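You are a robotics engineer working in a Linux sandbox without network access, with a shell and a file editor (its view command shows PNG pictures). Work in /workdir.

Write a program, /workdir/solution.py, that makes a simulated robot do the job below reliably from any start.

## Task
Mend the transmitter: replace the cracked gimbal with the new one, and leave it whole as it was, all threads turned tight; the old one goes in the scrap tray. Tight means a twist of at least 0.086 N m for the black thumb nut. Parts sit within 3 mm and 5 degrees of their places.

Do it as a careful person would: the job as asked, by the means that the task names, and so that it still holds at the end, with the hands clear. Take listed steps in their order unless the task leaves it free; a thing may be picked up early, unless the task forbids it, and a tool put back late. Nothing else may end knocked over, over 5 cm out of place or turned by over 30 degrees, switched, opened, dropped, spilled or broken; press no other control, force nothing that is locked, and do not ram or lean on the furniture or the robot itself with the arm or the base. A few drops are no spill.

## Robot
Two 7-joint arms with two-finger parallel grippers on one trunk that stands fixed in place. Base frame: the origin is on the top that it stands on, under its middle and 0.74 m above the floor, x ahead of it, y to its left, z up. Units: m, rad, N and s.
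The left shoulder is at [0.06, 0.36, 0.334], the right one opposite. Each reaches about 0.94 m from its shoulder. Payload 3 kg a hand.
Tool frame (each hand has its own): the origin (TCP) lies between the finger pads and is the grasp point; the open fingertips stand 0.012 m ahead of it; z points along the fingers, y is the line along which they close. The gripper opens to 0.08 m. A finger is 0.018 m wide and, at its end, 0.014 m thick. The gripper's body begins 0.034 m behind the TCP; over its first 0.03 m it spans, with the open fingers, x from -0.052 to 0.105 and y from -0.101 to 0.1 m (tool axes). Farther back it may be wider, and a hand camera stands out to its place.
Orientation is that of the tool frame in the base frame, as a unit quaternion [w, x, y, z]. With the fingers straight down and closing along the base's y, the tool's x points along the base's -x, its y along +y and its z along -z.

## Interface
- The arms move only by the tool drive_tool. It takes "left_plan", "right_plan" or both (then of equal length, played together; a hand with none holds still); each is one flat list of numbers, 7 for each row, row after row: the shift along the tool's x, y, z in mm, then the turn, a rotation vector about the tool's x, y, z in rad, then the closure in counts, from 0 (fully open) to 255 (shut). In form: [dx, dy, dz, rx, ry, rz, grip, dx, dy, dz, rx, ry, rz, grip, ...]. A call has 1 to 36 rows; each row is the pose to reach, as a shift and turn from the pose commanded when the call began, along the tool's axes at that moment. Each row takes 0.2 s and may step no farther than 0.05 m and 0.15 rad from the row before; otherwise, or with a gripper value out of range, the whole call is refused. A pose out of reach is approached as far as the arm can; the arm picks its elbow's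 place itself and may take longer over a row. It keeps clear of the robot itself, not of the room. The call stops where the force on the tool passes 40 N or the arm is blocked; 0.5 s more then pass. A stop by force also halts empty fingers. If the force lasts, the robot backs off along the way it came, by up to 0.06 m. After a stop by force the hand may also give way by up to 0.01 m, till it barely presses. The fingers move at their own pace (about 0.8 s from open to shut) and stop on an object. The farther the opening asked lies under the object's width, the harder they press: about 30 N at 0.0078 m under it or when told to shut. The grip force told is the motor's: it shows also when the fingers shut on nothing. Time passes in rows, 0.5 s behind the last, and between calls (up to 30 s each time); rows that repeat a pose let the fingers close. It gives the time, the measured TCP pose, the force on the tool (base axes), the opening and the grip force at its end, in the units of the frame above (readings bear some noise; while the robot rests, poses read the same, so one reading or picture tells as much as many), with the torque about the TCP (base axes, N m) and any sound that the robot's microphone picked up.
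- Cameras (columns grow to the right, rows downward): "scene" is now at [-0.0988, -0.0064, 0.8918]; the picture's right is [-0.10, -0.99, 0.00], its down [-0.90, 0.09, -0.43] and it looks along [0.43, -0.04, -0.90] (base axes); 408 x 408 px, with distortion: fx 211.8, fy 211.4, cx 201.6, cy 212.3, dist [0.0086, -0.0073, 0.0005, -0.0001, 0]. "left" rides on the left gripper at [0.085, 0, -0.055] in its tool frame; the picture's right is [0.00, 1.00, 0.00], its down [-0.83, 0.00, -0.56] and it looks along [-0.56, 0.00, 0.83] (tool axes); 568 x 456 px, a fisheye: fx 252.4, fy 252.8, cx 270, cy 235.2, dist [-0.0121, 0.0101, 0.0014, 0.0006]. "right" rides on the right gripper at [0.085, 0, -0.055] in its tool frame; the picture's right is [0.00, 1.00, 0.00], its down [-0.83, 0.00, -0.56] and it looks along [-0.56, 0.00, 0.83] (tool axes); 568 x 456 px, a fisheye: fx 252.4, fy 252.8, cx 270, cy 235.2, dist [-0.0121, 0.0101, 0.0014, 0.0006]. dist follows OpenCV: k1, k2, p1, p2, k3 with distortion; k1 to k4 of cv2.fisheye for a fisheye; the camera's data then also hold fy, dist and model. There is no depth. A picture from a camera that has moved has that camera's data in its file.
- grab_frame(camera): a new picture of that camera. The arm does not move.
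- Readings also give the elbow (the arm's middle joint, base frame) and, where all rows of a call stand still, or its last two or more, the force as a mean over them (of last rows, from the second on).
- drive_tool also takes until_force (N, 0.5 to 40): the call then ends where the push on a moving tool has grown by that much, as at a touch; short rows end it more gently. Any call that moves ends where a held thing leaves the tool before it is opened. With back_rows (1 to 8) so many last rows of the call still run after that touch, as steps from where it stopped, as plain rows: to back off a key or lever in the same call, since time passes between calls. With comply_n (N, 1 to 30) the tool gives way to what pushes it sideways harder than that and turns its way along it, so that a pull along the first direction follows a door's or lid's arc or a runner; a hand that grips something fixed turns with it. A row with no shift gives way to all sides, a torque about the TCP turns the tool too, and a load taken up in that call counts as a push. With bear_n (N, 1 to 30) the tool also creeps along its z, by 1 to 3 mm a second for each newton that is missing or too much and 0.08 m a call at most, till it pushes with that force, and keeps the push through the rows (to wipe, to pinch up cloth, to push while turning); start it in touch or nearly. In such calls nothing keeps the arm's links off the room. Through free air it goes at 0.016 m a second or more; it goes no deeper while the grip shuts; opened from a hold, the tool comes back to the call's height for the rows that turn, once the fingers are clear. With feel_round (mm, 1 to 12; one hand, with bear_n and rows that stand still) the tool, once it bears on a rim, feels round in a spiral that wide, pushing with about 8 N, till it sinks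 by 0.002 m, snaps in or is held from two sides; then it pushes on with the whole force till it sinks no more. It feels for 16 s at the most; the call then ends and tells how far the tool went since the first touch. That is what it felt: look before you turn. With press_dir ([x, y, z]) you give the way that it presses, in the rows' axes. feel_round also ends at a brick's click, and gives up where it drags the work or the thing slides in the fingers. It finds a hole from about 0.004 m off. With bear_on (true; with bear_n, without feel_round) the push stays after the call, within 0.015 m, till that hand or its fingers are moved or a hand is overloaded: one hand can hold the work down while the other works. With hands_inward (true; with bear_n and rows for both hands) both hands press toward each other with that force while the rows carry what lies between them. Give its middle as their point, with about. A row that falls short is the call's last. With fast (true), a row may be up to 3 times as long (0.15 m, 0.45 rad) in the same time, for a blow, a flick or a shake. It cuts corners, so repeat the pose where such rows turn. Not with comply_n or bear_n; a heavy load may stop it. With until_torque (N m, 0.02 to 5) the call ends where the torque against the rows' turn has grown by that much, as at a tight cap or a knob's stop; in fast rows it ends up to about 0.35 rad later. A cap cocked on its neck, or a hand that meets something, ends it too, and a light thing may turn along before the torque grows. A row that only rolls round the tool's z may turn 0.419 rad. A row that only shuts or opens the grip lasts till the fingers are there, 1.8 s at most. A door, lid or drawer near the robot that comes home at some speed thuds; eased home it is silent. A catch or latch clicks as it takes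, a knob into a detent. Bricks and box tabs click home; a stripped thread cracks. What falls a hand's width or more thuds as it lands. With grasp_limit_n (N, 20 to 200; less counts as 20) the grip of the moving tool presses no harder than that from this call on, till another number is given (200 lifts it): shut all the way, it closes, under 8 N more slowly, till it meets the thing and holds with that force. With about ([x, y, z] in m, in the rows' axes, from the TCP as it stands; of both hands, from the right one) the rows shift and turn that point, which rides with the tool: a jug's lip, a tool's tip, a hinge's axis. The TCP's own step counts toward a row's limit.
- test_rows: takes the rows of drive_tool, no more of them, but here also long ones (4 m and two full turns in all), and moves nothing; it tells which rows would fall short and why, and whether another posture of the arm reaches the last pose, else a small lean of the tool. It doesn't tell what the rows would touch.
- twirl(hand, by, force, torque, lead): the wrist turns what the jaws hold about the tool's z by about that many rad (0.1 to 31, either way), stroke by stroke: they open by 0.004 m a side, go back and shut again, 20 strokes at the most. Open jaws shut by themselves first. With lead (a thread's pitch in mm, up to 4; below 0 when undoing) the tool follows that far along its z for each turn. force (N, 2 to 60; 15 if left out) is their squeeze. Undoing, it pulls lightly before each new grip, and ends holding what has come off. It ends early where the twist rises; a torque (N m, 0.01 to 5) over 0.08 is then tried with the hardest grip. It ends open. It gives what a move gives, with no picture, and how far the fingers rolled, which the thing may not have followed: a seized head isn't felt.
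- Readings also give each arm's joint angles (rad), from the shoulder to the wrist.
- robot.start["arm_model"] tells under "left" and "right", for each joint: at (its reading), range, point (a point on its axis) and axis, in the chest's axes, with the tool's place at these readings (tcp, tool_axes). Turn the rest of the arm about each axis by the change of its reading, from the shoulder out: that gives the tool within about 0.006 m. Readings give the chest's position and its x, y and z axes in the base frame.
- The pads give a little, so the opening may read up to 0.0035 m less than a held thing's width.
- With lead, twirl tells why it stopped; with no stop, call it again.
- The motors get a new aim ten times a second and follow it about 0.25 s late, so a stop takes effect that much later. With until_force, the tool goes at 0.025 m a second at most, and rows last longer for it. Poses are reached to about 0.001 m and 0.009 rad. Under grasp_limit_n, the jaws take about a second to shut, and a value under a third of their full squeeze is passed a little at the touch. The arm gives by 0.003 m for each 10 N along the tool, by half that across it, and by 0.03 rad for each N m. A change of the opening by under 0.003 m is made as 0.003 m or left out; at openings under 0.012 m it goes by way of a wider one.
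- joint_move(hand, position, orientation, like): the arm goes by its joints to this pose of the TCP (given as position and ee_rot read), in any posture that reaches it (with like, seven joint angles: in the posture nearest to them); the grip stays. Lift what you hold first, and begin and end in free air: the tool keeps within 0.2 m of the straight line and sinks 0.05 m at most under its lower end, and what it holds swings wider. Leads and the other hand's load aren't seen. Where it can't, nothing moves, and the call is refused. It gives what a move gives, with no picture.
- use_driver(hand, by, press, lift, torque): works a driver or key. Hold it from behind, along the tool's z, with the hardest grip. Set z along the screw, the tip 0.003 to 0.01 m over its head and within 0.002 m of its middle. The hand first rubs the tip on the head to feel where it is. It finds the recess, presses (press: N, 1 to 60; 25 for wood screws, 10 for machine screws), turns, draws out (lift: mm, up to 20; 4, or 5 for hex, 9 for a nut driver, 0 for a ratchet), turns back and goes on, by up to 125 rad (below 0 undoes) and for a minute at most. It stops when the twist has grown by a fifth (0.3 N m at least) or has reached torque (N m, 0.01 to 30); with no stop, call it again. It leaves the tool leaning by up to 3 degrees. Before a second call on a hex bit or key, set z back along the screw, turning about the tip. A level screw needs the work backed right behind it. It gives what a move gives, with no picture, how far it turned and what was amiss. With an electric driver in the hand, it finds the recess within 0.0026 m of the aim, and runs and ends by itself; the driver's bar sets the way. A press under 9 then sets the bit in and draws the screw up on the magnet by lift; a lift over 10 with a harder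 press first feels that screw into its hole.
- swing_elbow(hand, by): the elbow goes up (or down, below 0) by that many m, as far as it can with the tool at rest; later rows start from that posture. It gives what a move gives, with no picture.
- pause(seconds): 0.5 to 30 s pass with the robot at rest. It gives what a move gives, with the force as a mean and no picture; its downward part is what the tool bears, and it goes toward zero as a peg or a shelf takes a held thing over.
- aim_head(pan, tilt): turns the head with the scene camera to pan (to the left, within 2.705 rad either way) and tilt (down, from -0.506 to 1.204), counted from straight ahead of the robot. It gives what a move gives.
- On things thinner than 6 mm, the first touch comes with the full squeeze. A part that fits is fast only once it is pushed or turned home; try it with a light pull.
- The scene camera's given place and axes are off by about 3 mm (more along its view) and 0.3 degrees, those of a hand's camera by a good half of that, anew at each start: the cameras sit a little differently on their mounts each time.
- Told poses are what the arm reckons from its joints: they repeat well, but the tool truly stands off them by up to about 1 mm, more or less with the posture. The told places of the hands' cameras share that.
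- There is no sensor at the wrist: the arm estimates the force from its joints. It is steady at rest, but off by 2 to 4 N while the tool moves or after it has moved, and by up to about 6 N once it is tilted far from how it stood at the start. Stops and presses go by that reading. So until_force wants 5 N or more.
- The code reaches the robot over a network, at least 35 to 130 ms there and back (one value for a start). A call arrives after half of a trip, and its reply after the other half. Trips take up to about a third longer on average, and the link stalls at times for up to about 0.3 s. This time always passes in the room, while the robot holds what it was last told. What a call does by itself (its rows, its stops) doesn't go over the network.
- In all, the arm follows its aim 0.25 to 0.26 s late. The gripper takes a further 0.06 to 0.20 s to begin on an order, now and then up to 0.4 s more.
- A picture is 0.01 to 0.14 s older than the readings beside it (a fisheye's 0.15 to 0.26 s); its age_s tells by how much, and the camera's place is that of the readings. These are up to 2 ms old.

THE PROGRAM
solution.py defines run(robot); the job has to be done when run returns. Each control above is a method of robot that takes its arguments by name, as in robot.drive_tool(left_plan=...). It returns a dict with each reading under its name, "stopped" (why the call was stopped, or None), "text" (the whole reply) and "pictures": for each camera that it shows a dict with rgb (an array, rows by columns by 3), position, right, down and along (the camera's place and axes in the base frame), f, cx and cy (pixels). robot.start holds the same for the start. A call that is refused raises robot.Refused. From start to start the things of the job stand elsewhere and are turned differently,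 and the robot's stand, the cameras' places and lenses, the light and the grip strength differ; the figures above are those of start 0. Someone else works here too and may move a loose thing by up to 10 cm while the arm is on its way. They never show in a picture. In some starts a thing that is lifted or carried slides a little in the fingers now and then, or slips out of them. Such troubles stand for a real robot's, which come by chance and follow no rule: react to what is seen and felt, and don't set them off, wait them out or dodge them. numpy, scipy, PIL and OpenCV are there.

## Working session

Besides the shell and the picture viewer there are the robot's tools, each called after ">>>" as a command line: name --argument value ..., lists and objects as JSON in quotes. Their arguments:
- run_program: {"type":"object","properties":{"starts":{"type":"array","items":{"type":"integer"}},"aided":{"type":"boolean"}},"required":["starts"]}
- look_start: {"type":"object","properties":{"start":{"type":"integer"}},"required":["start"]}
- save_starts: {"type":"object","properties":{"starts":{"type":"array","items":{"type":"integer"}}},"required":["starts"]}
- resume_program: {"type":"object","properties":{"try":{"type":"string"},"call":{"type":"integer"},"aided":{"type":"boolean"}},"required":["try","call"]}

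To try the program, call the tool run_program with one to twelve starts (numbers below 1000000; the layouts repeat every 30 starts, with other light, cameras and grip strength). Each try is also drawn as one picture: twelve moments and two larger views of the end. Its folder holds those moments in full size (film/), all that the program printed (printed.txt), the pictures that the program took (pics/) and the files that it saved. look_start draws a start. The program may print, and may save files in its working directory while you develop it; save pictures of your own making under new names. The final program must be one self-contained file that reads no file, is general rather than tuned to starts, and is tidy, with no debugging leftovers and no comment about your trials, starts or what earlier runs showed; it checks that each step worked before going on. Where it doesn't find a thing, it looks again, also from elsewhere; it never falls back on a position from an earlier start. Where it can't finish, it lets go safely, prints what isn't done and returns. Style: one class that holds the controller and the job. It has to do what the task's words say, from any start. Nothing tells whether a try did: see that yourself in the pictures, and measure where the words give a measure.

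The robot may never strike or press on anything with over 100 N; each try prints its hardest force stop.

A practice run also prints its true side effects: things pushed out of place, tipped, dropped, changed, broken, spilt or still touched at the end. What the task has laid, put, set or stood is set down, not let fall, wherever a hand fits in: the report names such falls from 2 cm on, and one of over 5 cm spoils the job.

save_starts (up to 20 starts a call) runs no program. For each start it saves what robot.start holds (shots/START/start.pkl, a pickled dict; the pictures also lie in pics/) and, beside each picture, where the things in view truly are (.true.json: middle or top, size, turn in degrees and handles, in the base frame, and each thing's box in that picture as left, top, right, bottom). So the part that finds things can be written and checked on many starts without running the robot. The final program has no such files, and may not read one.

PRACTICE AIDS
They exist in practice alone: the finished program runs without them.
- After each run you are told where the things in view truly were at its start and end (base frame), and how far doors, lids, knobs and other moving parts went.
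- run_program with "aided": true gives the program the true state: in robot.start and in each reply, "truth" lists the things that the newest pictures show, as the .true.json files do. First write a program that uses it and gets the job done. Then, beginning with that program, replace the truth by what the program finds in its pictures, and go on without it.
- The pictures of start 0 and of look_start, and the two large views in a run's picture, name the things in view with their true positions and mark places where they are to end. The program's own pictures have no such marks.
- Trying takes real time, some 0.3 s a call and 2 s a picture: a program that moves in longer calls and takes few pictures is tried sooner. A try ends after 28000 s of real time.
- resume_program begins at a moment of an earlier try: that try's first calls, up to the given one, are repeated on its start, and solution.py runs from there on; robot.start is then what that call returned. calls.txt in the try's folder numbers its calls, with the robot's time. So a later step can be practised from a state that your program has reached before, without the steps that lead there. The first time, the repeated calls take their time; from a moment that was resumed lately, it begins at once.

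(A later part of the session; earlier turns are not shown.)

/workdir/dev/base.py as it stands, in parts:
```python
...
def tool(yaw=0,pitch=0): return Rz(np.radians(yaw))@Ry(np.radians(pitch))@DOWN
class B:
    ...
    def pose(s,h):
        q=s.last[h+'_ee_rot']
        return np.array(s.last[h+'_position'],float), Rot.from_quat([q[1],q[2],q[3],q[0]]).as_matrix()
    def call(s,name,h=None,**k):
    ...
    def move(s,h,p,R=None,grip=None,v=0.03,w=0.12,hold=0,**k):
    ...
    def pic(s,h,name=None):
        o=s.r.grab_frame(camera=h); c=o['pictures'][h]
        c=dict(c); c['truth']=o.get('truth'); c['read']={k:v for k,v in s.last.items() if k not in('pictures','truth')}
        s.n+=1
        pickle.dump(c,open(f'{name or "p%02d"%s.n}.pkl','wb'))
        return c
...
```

```bash
cd /workdir/runs/004_start2; ls . pics film; cat printed.txt; cat calls.txt | cut -c1-150 | head
```

```text
.:
calls.txt
film
film.png
p01.pkl
p02.pkl
p03.pkl
p04.pkl
p05.pkl
p06.pkl
p07.pkl
p08.pkl
p09.pkl
p10.pkl
p11.pkl
p12.pkl
p13.pkl
pics
printed.txt
solution.py

film:
00_0s.png
01_5s.png
02_5s.png
03_10s.png
04_17s.png
05_17s.png
06_24s.png
07_24s.png
08_24s.png
09_30s.png
10_30s.png
11_33s.png

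pics:
000_left.json
000_left.png
000_right.json
000_right.png
000_scene.json
000_scene.png
006_right.json
006_right.png
008_right.json
008_right.png
011_right.json
011_right.png
013_right.json
013_right.png
017_left.json
017_left.png
019_left.json
019_left.png
021_left.json
021_left.png
023_left.json
023_left.png
026_left.json
026_left.png
027_scene.json
027_scene.png
030_right.json
030_right.png
033_right.json
033_right.png
035_right.json
035_right.png
037_right.json
037_right.png
dict_keys(['stopped', 'text', 't', 'left_position', 'left_ee_rot', 'left_contact_force', 'left_ft_torque', 'left_finger_gap', 'left_grip_force', 'left_joint angles', 'left_elbow', 'right_position', 'right_ee_rot', 'right_contact_force', 'right_ft_torque', 'right_finger_gap', 'right_grip_force', 'right_joint angles', 'right_elbow', 'chest position', 'chest axes', 'truth', 'pictures', 'arm_model'])
drive_tool left t 1.8 p [0.3495, 0.3296, 0.3201] q [0.0, 0.0, 1.0, -0.001] F [0.0, -2.2, 1.7] T [0.42, -0.04, -0.08] gap 0.08 0.2 stop None
     ["left joints allow a turn about the tool's z of: [4.712, -2.618]"]
drive_tool right t 2.9 p [0.5999, -0.2505, 0.3305] q [0.001, 0.0, 1.0, 0.001] F [-0.2, -0.6, -0.7] T [0.26, 0.16, 0.15] gap 0.08 0.0 stop None
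     ["right joints allow a turn about the tool's z of: [1.745, -3.84]"]
drive_tool right t 5.3 p [0.3599, -0.1996, 0.3193] q [0.001, 0.001, 1.0, -0.001] F [-0.2, 0.7, 0.3] T [0.14, 0.06, 0.12] gap 0.08 0.0 stop None
     ["right joints allow a turn about the tool's z of: [2.269, -5.061]"]
drive_tool right t 7.2 p [0.5163, -0.1193, 0.2396] q [0.128, -0.001, 0.992, -0.002] F [-0.5, -0.4, 0.6] T [0.22, 0.08, 0.13] gap 0.08 0.0 stop None
     ["right joints allow a turn about the tool's z of: [1.396, -4.189]"]
drive_tool right t 8.7 p [0.4663, -0.1192, 0.1387] q [0.133, 0.0, 0.991, 0.003] F [-0.7, -0.4, 0.8] T [0.22, 0.04, 0.16] gap 0.08 0.0 stop None
     ["right joints allow a turn about the tool's z of: [1.047, -5.061]"]
drive_tool right t 10.5 p [0.5167, 0.0201, 0.2374] q [0.13, 0.0, 0.991, -0.003] F [-0.4, 0.5, 0.8] T [0.01, 0.05, 0.1] gap 0.08 0.2 stop None
     ["right joints allow a turn about the tool's z of: [1.047, -5.061]"]
drive_tool right t 11.9 p [0.4657, 0.0204, 0.1389] q [0.13, 0.001, 0.991, 0.002] F [-0.1, 0.3, 0.1] T [0.11, 0.1, 0.14] gap 0.08 0.0 stop None
     ["right joints allow a turn about the tool's z of: [0.873, -5.236]"]
drive_tool right t 14.7 p [0.3304, -0.2504, 0.2506] q [0.003, -0.002, 1.0, 0.001] F [-0.3, 0.5, -0.6] T [0.25, 0.15, 0.05] gap 0.08 0.0 stop None
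     ["right joints allow a turn about the tool's z of: [2.443, -4.887]"]
drive_tool left t 17.2 p [0.5159, 0.1596, 0.24] q [0.13, 0.0, 0.992, 0.003] F [-1.7, -0.3, 0.4] T [-0.05, -0.44, -0.05] gap 0.08 0.0 stop None
     ["left joints allow a turn about the tool's z of: [4.189, -2.269]"]
drive_tool left t 18.6 p [0.4665, 0.1601, 0.1376] q [0.133, -0.001, 0.991, -0.002] F [0.9, -0.5, 1.3] T [0.24, 0.18, 0.02] gap 0.08 0.1 stop None
     ["left joints allow a turn about the tool's z of: [5.061, -1.047]"]
drive_tool left t 20.7 p [0.3002, 0.0808, 0.2009] q [-0.001, 0.001, 1.0, -0.002] F [-0.2, -0.9, 1.0] T [0.19, -0.08, -0.27] gap 0.08 0.0 stop None
     ["left joints allow a turn about the tool's z of: [4.538, -1.92]"]
drive_tool left t 22.1 p [0.2806, 0.0798, 0.1095] q [0.001, 0.001, 1.0, 0.001] F [-0.5, 0.3, 1.7] T [0.1, -0.18, -0.12] gap 0.08 0.1 stop None
     ["left joints allow a turn about the tool's z of: [4.363, -1.92]"]
drive_tool left t 23.7 p [0.3158, 0.0807, 0.1101] q [-0.258, -0.002, 0.966, -0.001] F [-0.9, -2.1, 0.7] T [0.18, -0.27, -0.49] gap 0.08 0.2 stop None
     ["left joints allow a turn about the tool's z of: [5.061, -1.571]"]
dict_keys(['stopped', 'text', 'taken', 'truth', 'pictures']) taken
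drive_tool left t 26.4 p [0.3009, 0.3294, 0.2506] q [-0.003, 0.003, 1.0, 0.0] F [-0.9, -2.0, 1.3] T [0.26, -0.21, -0.23] gap 0.08 0.0 stop None
     ["left joints allow a turn about the tool's z of: [3.142, -1.571]"]
drive_tool right t 28.4 p [0.2404, -0.1707, 0.1606] q [-0.002, 0.002, 1.0, -0.001] F [-1.0, 0.5, -0.4] T [0.17, -0.11, 0.14] gap 0.08 0.0 stop None
     ["right joints allow a turn about the tool's z of: [2.094, -3.665]"]
drive_tool right t 29.7 p [0.2311, -0.1685, 0.0996] q [-0.002, 0.0, 1.0, 0.002] F [-0.5, -0.9, 0.7] T [0.26, 0.0, 0.06] gap 0.08 0.1 stop None
     ["right joints allow a turn about the tool's z of: [2.094, -3.491]"]
drive_tool right t 30.7 p [0.2298, -0.1679, 0.0997] q [-0.002, 0.055, 0.998, 0.002] F [-0.1, -0.2, -1.0] T [0.24, 0.09, 0.12] gap 0.08 0.0 stop None
     ['right hand out of reach, approached as far as the arm can: row 2 (row 2: joint 4 at its end (1 is at the shoulder); short by 0.003 m and 0.122 rad)', "right joints allow a turn about the tool's z of: [1.92, -3.665]"]
drive_tool right t 32.8 p [0.2279, -0.1668, 0.0993] q [0.0, 0.403, 0.915, 0.001] F [-0.8, -0.9, -0.4] T [0.37, -0.08, 0.11] gap 0.08 0.0 stop None
     ['right hand out of reach, approached as far as the arm can: row 7 (row 7: joint 4 at its end (1 is at the shoulder); short by 0.002 m and 0.122 rad)', "right joints allow a turn about the tool's z of: [1.222, -4.363]"]
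t: 32.8
left_position: [0.3011, 0.3294, 0.2502]
left_ee_rot: [-0.002, 0.001, 1.0, 0.0]
left_contact_force: [0.8, -2.3, 1.2]
left_ft_torque: [0.23, 0.07, -0.26]
left_finger_gap: 0.08
left_grip_force: 0.1
left_joint angles: [-0.496, -1.19, 0.717, 3.032, 0.691, 1.278, -0.422]
left_elbow: [-0.152, 0.184, 0.509]
right_position: [0.2279, -0.1668, 0.0993]
right_ee_rot: [0.0, 0.403, 0.915, 0.001]
right_contact_force: [-0.8, -0.9, -0.4]
right_ft_torque: [0.37, -0.08, 0.11]
right_finger_gap: 0.08
right_grip_force: 0.0
right_joint angles: [-0.147, -1.23, 1.616, 3.035, 1.58, 1.227, 0.794]
right_elbow: [-0.2238, -0.2351, 0.436]
right hand out of reach, approached as far as the arm can: row 7 (row 7: joint 4 at its end (1 is at the shoulder); short by 0.002 m and 0.122 rad)
right joints allow a turn about the tool's z of: [1.222, -4.363]
chest position: [0.0, -0.0001, 0.3341]
chest axes: [[1.0, 0.0, 0.0], [0.0, 1.0, 0.0], [0.0, 0.0, 1.0]]
1 1.8 s drive_tool
2 2.9 s drive_tool
3 5.3 s drive_tool
4 7.2 s drive_tool
5 7.3 s grab_frame
6 8.7 s drive_tool
7 8.7 s grab_frame
8 10.5 s drive_tool
9 10.5 s grab_frame
10 11.9 s drive_tool
```

View /workdir/runs/004_start2/film.png

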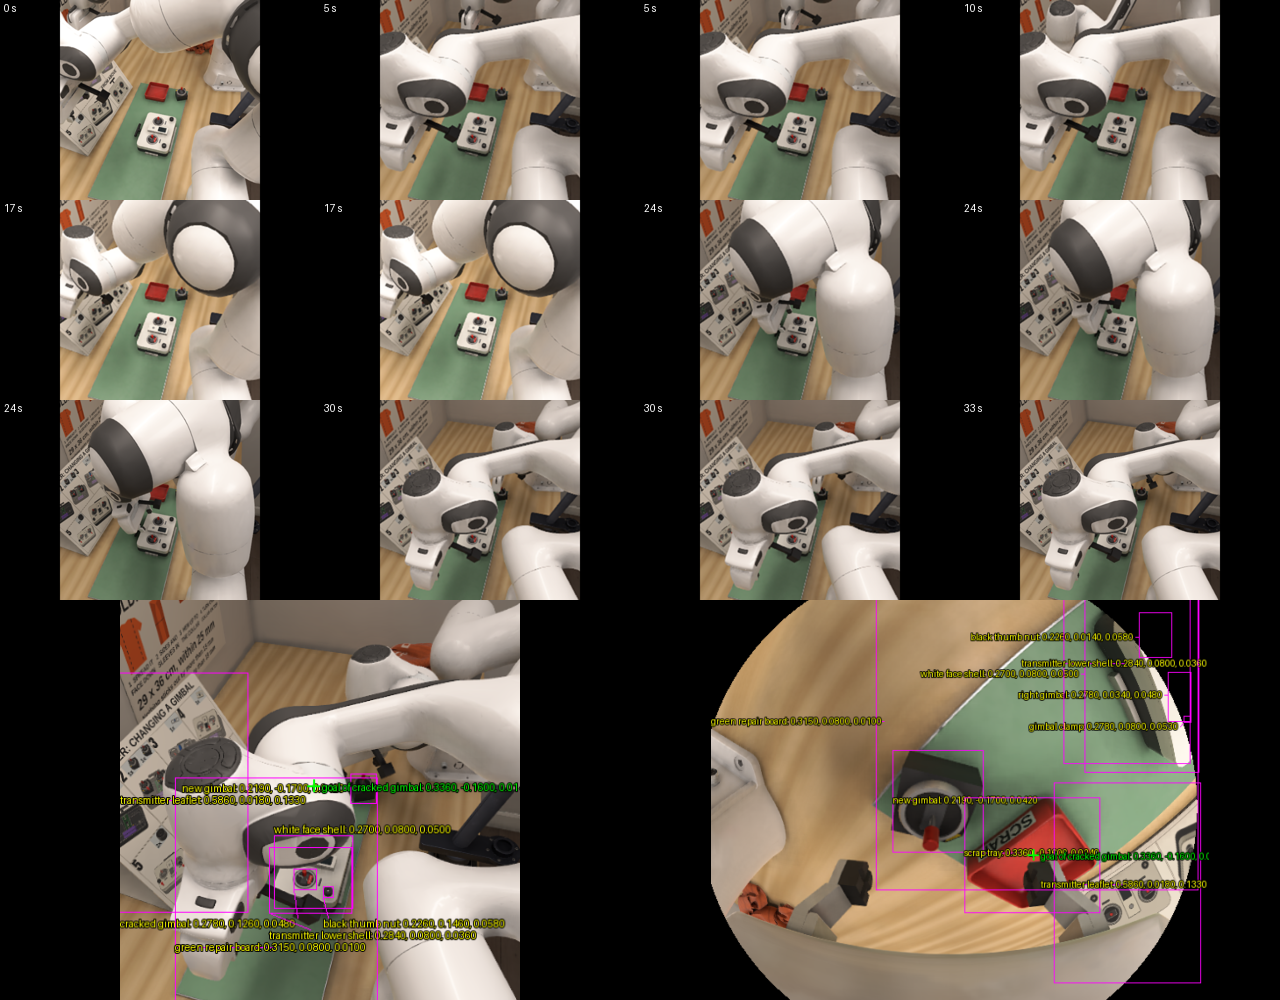

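```bash
cd /workdir; cat > dev/mos.py <<'E'
import sys
from PIL import Image
def mos(files,out,cols=2,scale=1.7,rot=180,crop=None):
    ims=[Image.open(f).convert('RGB') if isinstance(f,str) else Image.fromarray(f) for f in files]
    if crop: ims=[i.crop(crop) for i in ims]
    ims=[i.rotate(rot).resize((int(i.width*scale),int(i.height*scale)),Image.BICUBIC) for i in ims]
    w=max(i.width for i in ims);h=max(i.height for i in ims)
    M=Image.new('RGB',(w*cols,h*((len(ims)+cols-1)//cols)))
    for k,i in enumerate(ims): M.paste(i,(w*(k%cols),h*(k//cols)))
    M.save(out)
if __name__=='__main__':
    mos(sys.argv[4:],sys.argv[1],int(sys.argv[2]),float(sys.argv[3]))
E
P=runs/004_start2/pics; python dev/mos.py pics/a.png 2 1.7 $P/017_left.png $P/011_right.png $P/019_left.png $P/013_right.png; python dev/mos.py pics/b.png 2 1.7 $P/006_right.png $P/008_right.png $P/023_left.png $P/026_left.png;  python dev/mos.py pics/c.png 2 1.7 $P/021_left.png $P/030_right.png $P/033_right.png $P/037_right.png
```

```text
(no output)
```

View /workdir/pics/a.png

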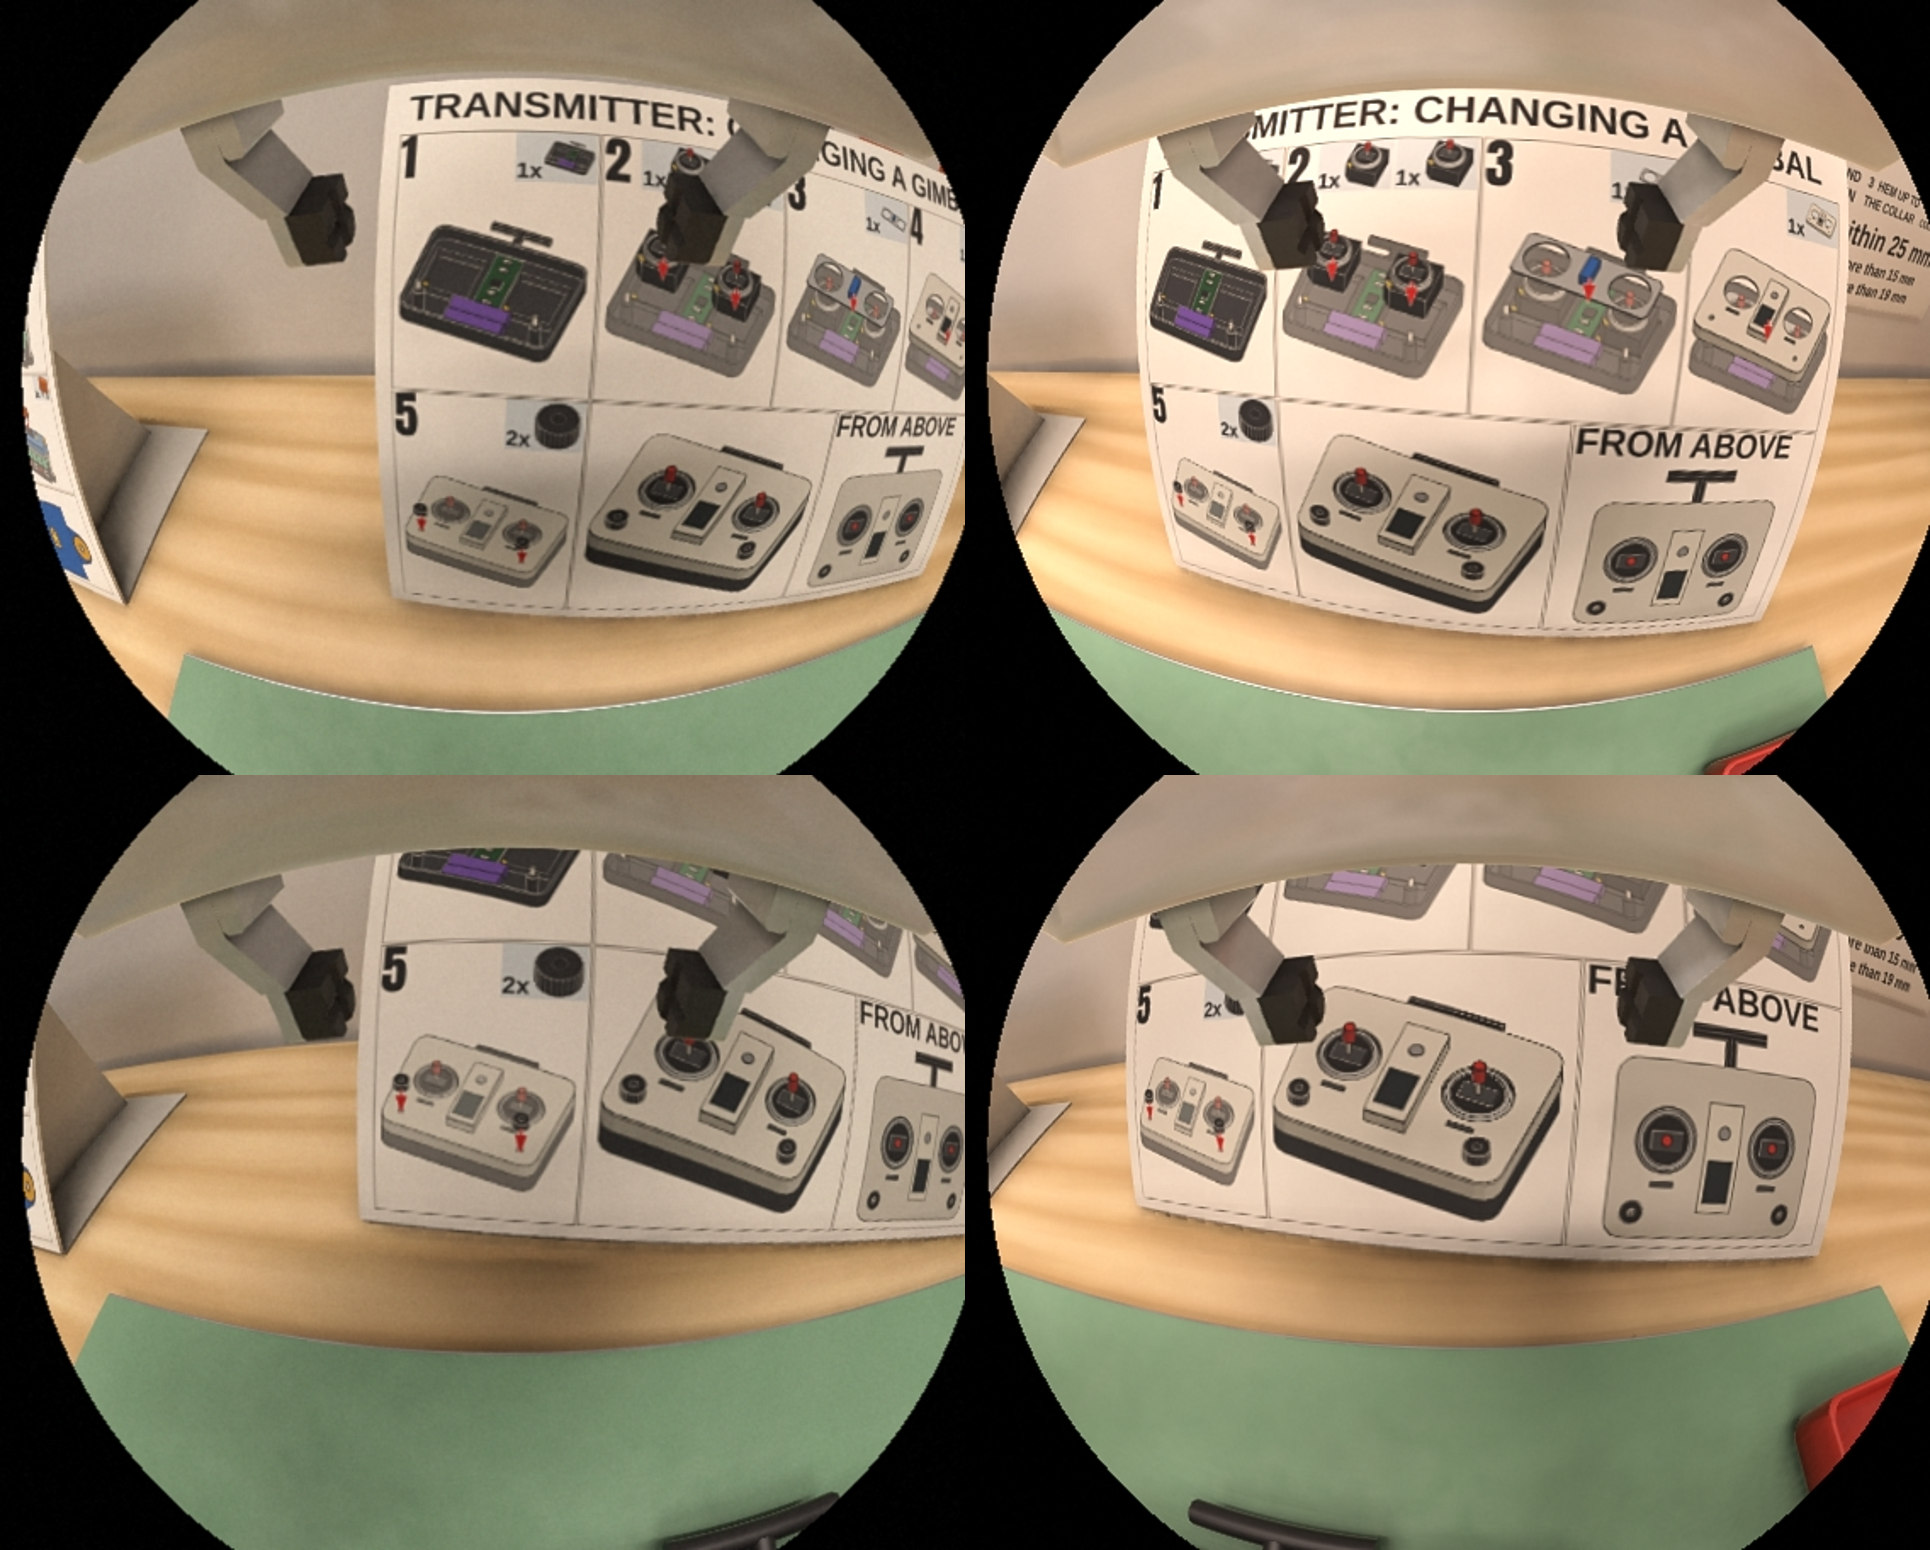

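View /workdir/pics/b.png

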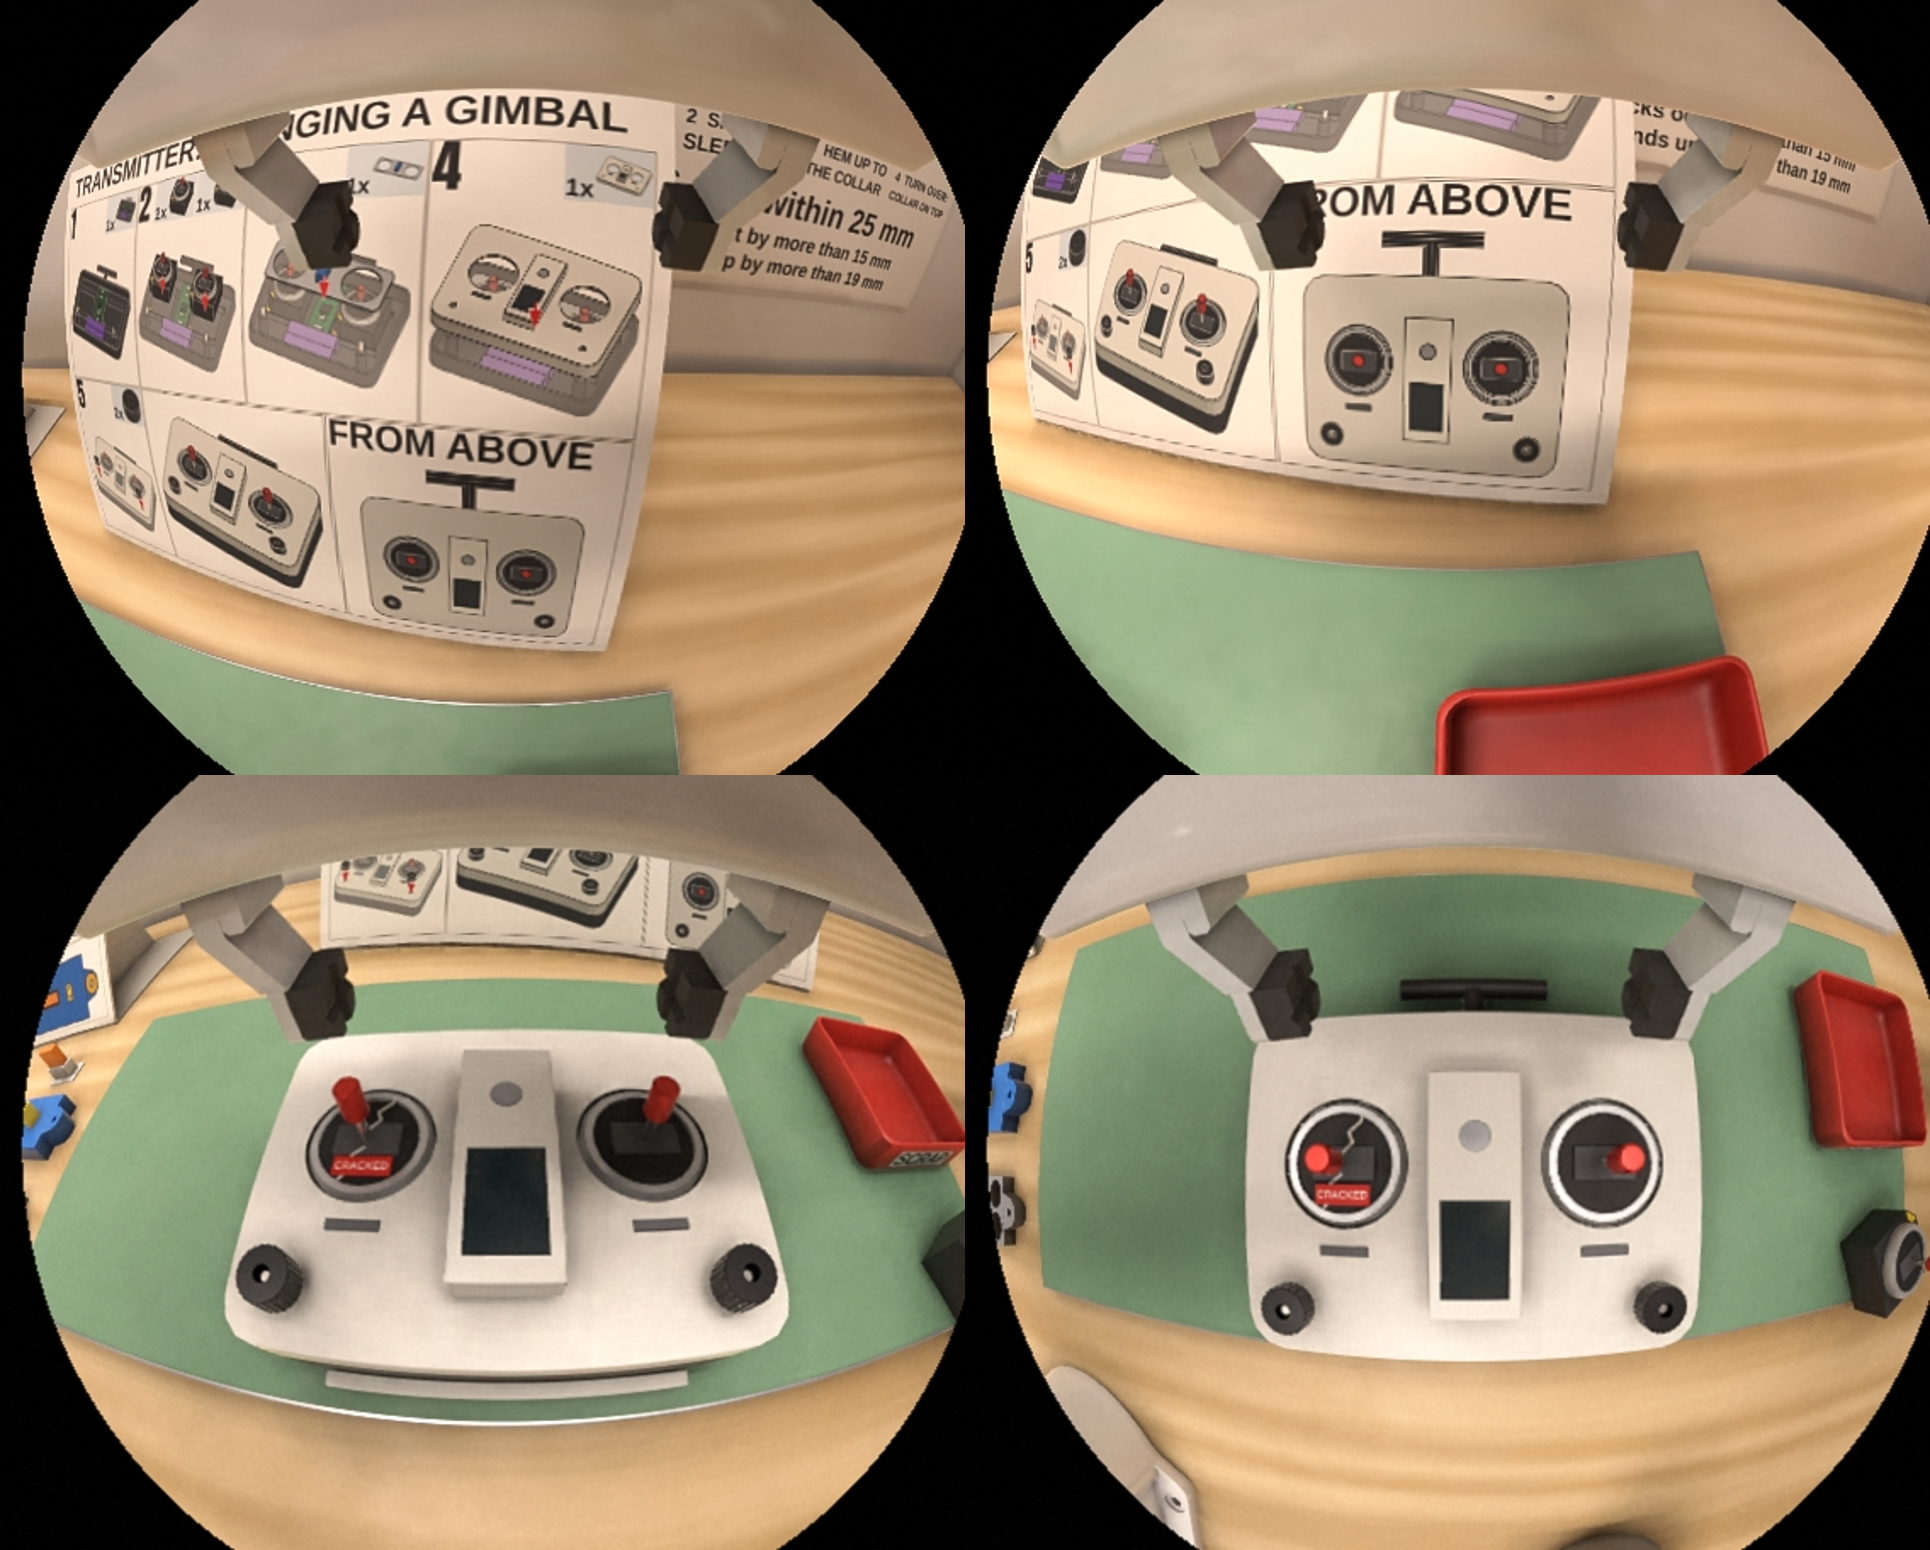

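View /workdir/pics/c.png

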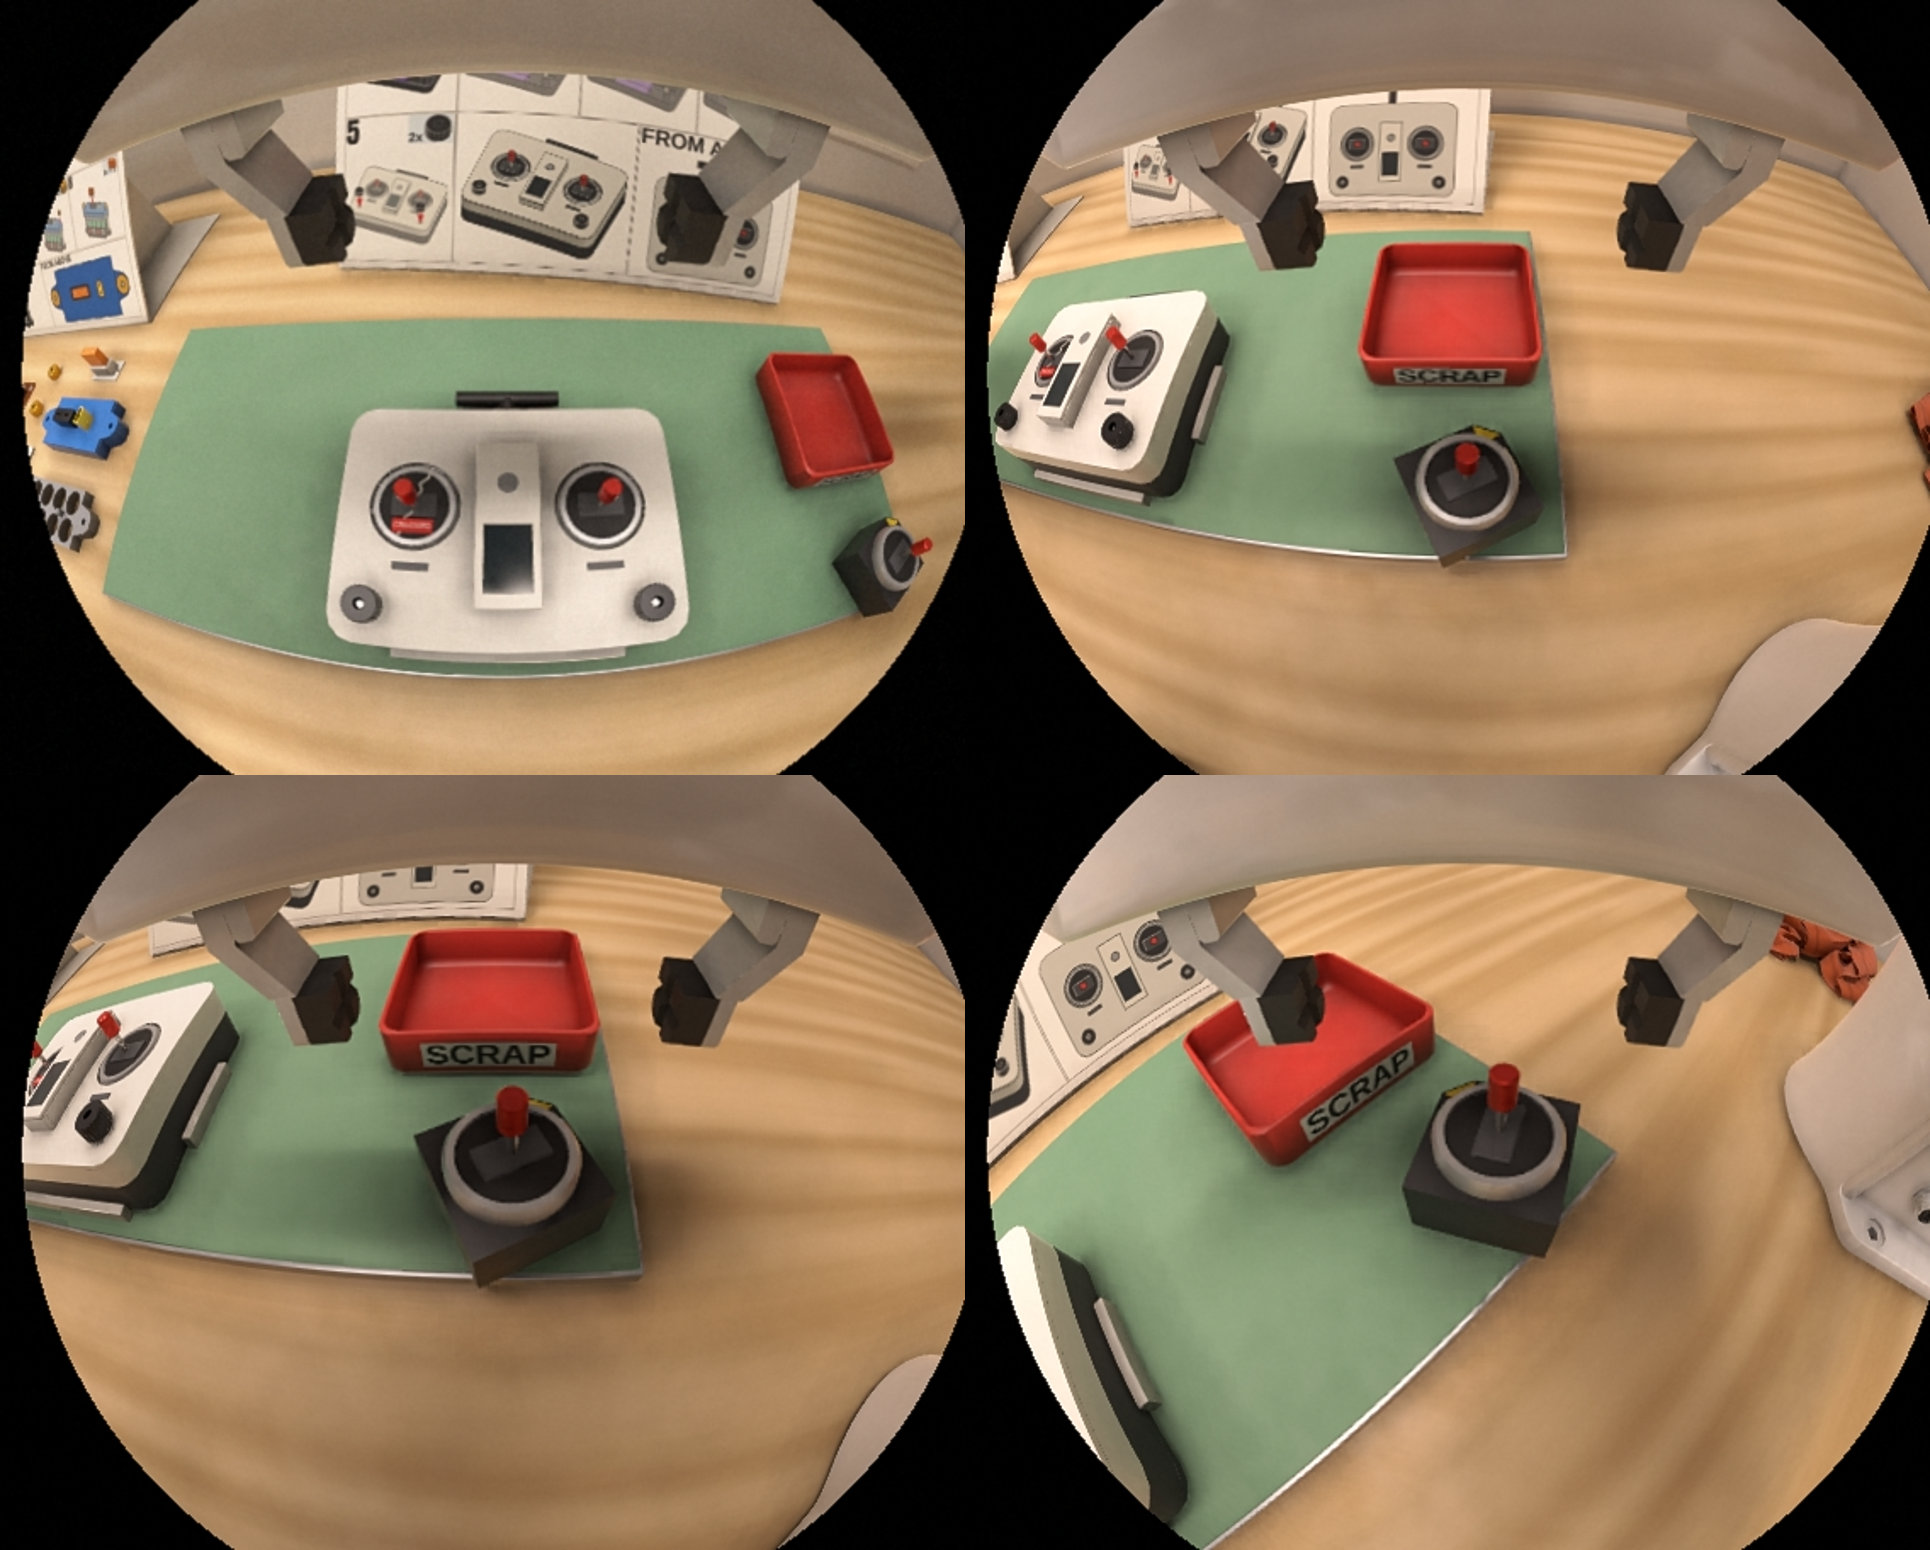

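```bash
cd /workdir; python -c "
import pickle
c=pickle.load(open('runs/004_start2/p08.pkl','rb'))
print(c['truth'])"
cat dev/base.py - > solution.py <<'E'
def tr(c,*names):
    T=c['truth']; T=T['things'] if isinstance(T,dict) else T
    for t in T:
        if any(n in t['name'] for n in names): print('  TRUE',t['name'],t.get('centre'),t.get('yaw'),t.get('tilt'),t.get('foot_top_z'))
def run(robot):
    b=B(robot)
    b.move('left',[0.40,0.50,0.34],tool())
    h='right'
    b.move(h,[0.60,-0.25,0.33],tool())
    b.move(h,[0.36,-0.2,0.32],tool())
    N=np.array([0.226,0.014,0.0665])
    b.move(h,N+[0,0,0.04],tool(),grip=160); b.pic(h)
    b.move(h,N+[0,0,0.015],tool())
    b.move(h,N,tool(),v=0.005); tr(b.pic(h),'nut')
    for i in range(8):
        o=b.call('twirl',hand=h,by=-6.28,lead=-1.0)
        tr(b.pic(h),'nut')
        if o[h+'_finger_gap']<0.018: break
    p,R=b.pose(h)
    b.move(h,p+[0,0,0.02],v=0.005); tr(b.pic(h),'nut')
E
```

```text
[{'name': 'new gimbal', 'centre': [0.219, -0.17, 0.042], 'size': [0.05, 0.05, 0.063], 'yaw': 117.0, 'tilt': 0, 'foot_top_z': [0.01, 0.073]}, {'name': 'right gimbal', 'centre': [0.278, 0.034, 0.048], 'size': [0.05, 0.05, 0.063], 'yaw': -90.0, 'tilt': 0, 'foot_top_z': [0.016, 0.079]}, {'name': 'gimbal clamp', 'centre': [0.278, 0.08, 0.053], 'size': [0.15, 0.056, 0.014], 'yaw': -90.0, 'tilt': 0, 'foot_top_z': [0.046, 0.06]}, {'name': 'white face shell', 'centre': [0.27, 0.08, 0.05], 'size': [0.172, 0.126, 0.031], 'yaw': -90.0, 'tilt': 0, 'foot_top_z': [0.034, 0.065]}, {'name': 'black thumb nut', 'centre': [0.226, 0.146, 0.058], 'size': [0.017, 0.017, 0.012], 'yaw': -90.0, 'tilt': 0, 'foot_top_z': [0.052, 0.064]}, {'name': 'black thumb nut', 'centre': [0.226, 0.014, 0.058], 'size': [0.017, 0.017, 0.012], 'yaw': -90.0, 'tilt': 0, 'foot_top_z':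 [0.052, 0.064]}, {'name': 'cracked gimbal', 'centre': [0.278, 0.126, 0.048], 'size': [0.05, 0.05, 0.063], 'yaw': -90.0, 'tilt': 0, 'foot_top_z': [0.016, 0.079]}, {'name': 'scrap tray', 'top': [0.336, -0.16, 0.014], 'size': [0.09, 0.09], 'yaw': 90.0}, {'name': 'transmitter lower shell', 'centre': [0.284, 0.08, 0.036], 'size': [0.172, 0.154, 0.051], 'yaw': -90.0, 'tilt': 0, 'foot_top_z': [0.01, 0.061]}, {'name': 'green repair board', 'centre': [0.315, 0.08, 0.01], 'size': [0.6, 0.25, 0.02], 'yaw': -90.0, 'tilt': 0, 'foot_top_z': [0.0, 0.02]}, {'name': 'scrap tray', 'centre': [0.336, -0.16, 0.024], 'size': [0.1, 0.1, 0.028], 'yaw': -90.0, 'tilt': 0, 'foot_top_z': [0.01, 0.038]}, {'name': 'transmitter leaflet', 'centre': [0.586, 0.018, 0.133], 'size': [0.42, 0.193, 0.265], 'yaw': -95.0, 'tilt': 0, 'foot_top_z': [0.0, 0.265]}, {'name': 'blue pack lid', 'centre': [0.327, 0.485, 0.017], 'size': [0.142, 0.053, 0.034], 'yaw': -90.0, 'tilt': 0, 'foot_top_z': [0.0, 0.034]}, {'name': 'grey cell spacer', 'centre': [0.24, 0.485, 0.01], 'size': [0.142, 0.053, 0.02], 'yaw': -90.0, 'tilt': 0, 'foot_top_z': [0.0, 0.02]}, {'name': 'orange fuse', 'centre': [0.397, 0.495, 0.02], 'size': [0.029, 0.009, 0.033], 'yaw': -90.0, 'tilt': 0, 'foot_top_z': [0.003, 0.036]}]
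```

>>> run_program --starts '[2]' --aided true

```text
start 2: the program ran to its end; ended at 225 s after 24 calls; force stops 0; side effects: none; picture: runs/005_start2/film.png
truly, at the start (base frame, m): new gimbal middle [0.219, -0.17, 0.042], turned 117.0 degrees; right gimbal middle [0.278, 0.034, 0.048], turned -90.0 degrees; gimbal clamp middle [0.278, 0.08, 0.053], turned -90.0 degrees; white face shell middle [0.27, 0.08, 0.05], turned -90.0 degrees; black thumb nut middle [0.226, 0.146, 0.058], turned -90.0 degrees; black thumb nut middle [0.226, 0.014, 0.058], turned -90.0 degrees; cracked gimbal middle [0.278, 0.126, 0.048], turned -90.0 degrees; scrap tray top [0.336, -0.16, 0.014], turned 90.0 degrees; transmitter leaflet middle [0.586, 0.018, 0.133], turned -95.0 degrees; green repair board middle [0.315, 0.08, 0.01], turned -90.0 degrees; transmitter lower shell middle [0.284, 0.08, 0.036], turned -90.0 degrees; orange fuse middle [0.397, 0.495, 0.02], turned -90.0 degrees; blue pack lid middle [0.327, 0.485, 0.017], turned -90.0 degrees; scrap tray middle [0.336, -0.16, 0.024], turned -90.0 degrees
truly, at the end (base frame, m): new gimbal middle [0.219, -0.17, 0.042], turned 117.0 degrees; right gimbal middle [0.277, 0.033, 0.048], turned -90.0 degrees; gimbal clamp middle [0.277, 0.079, 0.053], turned -90.0 degrees; white face shell middle [0.269, 0.079, 0.05], turned -90.0 degrees; black thumb nut middle [0.225, 0.145, 0.058], turned -90.0 degrees; black thumb nut middle [0.225, 0.013, 0.063], turned 7.0 degrees; cracked gimbal middle [0.277, 0.125, 0.048], turned -90.0 degrees; scrap tray top [0.336, -0.16, 0.014], turned 90.0 degrees; transmitter lower shell middle [0.283, 0.079, 0.036], turned -90.0 degrees; green repair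 board middle [0.315, 0.08, 0.01], turned -90.0 degrees; scrap tray middle [0.336, -0.16, 0.024], turned -90.0 degrees; orange fuse middle [0.397, 0.495, 0.02], turned -90.0 degrees; blue pack lid middle [0.327, 0.485, 0.017], turned -90.0 degrees; battery pack leaflet middle [0.554, 0.67, 0.133], turned -90.0 degrees; gold thumb nut middle [0.392, 0.608, 0.006], turned -90.0 degrees; transmitter leaflet middle [0.586, 0.018, 0.133], turned -95.0 degrees
, 0.006] -90.0 0 [0.0, 0.012]
twirl right t 107.2 p [0.225, 0.0128, 0.0696] q [0.005, 1.0, 0.003, -0.001] F [-1.3, -0.6, 0.3] T [0.35, -0.08, 0.02] gap 0.0276 0.0 stop None
     ['fingers rolled: -6.283', 'strokes: 4']
  TRUE black thumb nut [0.225, 0.145, 0.058] -90.0 0 [0.052, 0.064]
  TRUE black thumb nut [0.225, 0.013, 0.06] -112.0 0 [0.054, 0.066]
  TRUE gold thumb nut [0.392, 0.608, 0.006] -90.0 0 [0.0, 0.012]
twirl right t 142.7 p [0.2247, 0.0129, 0.0713] q [0.007, 1.0, 0.002, -0.002] F [-1.8, -0.1, 1.4] T [0.13, 0.0, 0.15] gap 0.0256 0.1 stop None
     ['fingers rolled: -6.283', 'strokes: 4']
  TRUE black thumb nut [0.225, 0.145, 0.058] -90.0 0 [0.052, 0.064]
  TRUE black thumb nut [0.225, 0.013, 0.061] -112.0 0 [0.055, 0.067]
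  TRUE gold thumb nut [0.392, 0.608, 0.006] -90.0 0 [0.0, 0.012]
twirl right t 178.5 p [0.2249, 0.0128, 0.0734] q [0.009, 1.0, 0.001, -0.002] F [-0.6, 1.5, 0.7] T [0.03, 0.03, 0.14] gap 0.0256 0.1 stop None
     ['fingers rolled: -6.283', 'strokes: 4']
  TRUE black thumb nut [0.225, 0.145, 0.058] -90.0 0 [0.052, 0.064]
  TRUE black thumb nut [0.225, 0.013, 0.062] -113.0 0 [0.056, 0.068]
  TRUE gold thumb nut [0.392, 0.608, 0.006] -90.0 0 [0.0, 0.012]
twirl right t 214.5 p [0.2246, 0.0128, 0.0746] q [0.012, 1.0, -0.001, -0.001] F [-0.7, 0.9, -0.7] T [0.08, 0.14, 0.12] gap 0.0256 0.0 stop None
     ['fingers rolled: -6.283', 'strokes: 4']
  TRUE black thumb nut [0.225, 0.145, 0.058] -90.0 0 [0.052, 0.064]
  TRUE black thumb nut [0.225, 0.013, 0.063] -113.0 0 [0.057, 0.069]
  TRUE gold thumb nut [0.392, 0.608, 0.006] -90.0 0 [0.0, 0.012]
twirl right t 223.0 p [0.2249, 0.0134, 0.0802] q [0.004, 0.501, 0.866, -0.01] F [-0.5, 0.3, -0.9] T [0.22, 0.05, 0.05] gap 0.0156 18.5 stop it has come off its thread and is still held
     ['fingers rolled: -2.094', 'strokes: 2', 'stopped: it has come off its thread and is still held']
  TRUE black thumb nut [0.225, 0.145, 0.058] -90.0 0 [0.052, 0.064]
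  TRUE black thumb nut [0.225, 0.013, 0.068] 7.0 2 [0.062, 0.075]
  TRUE gold thumb nut [0.392, 0.608, 0.006] -90.0 0 [0.0, 0.012]
drive_tool right t 224.6 p [0.2253, 0.0131, 0.1003] q [0.004, 0.501, 0.866, -0.01] F [-0.2, 0.4, 0.0] T [0.16, 0.15, 0.06] gap 0.0296 0.0 stop None
     ["right joints allow a turn about the tool's z of: [6.109, -0.349]"]
  TRUE black thumb nut [0.225, 0.145, 0.058] -90.0 0 [0.052, 0.064]
  TRUE black thumb nut [0.225, 0.013, 0.063] 7.0 0 [0.057, 0.069]
  TRUE gold thumb nut [0.392, 0.608, 0.006] -90.0 0 [0.0, 0.012]
```

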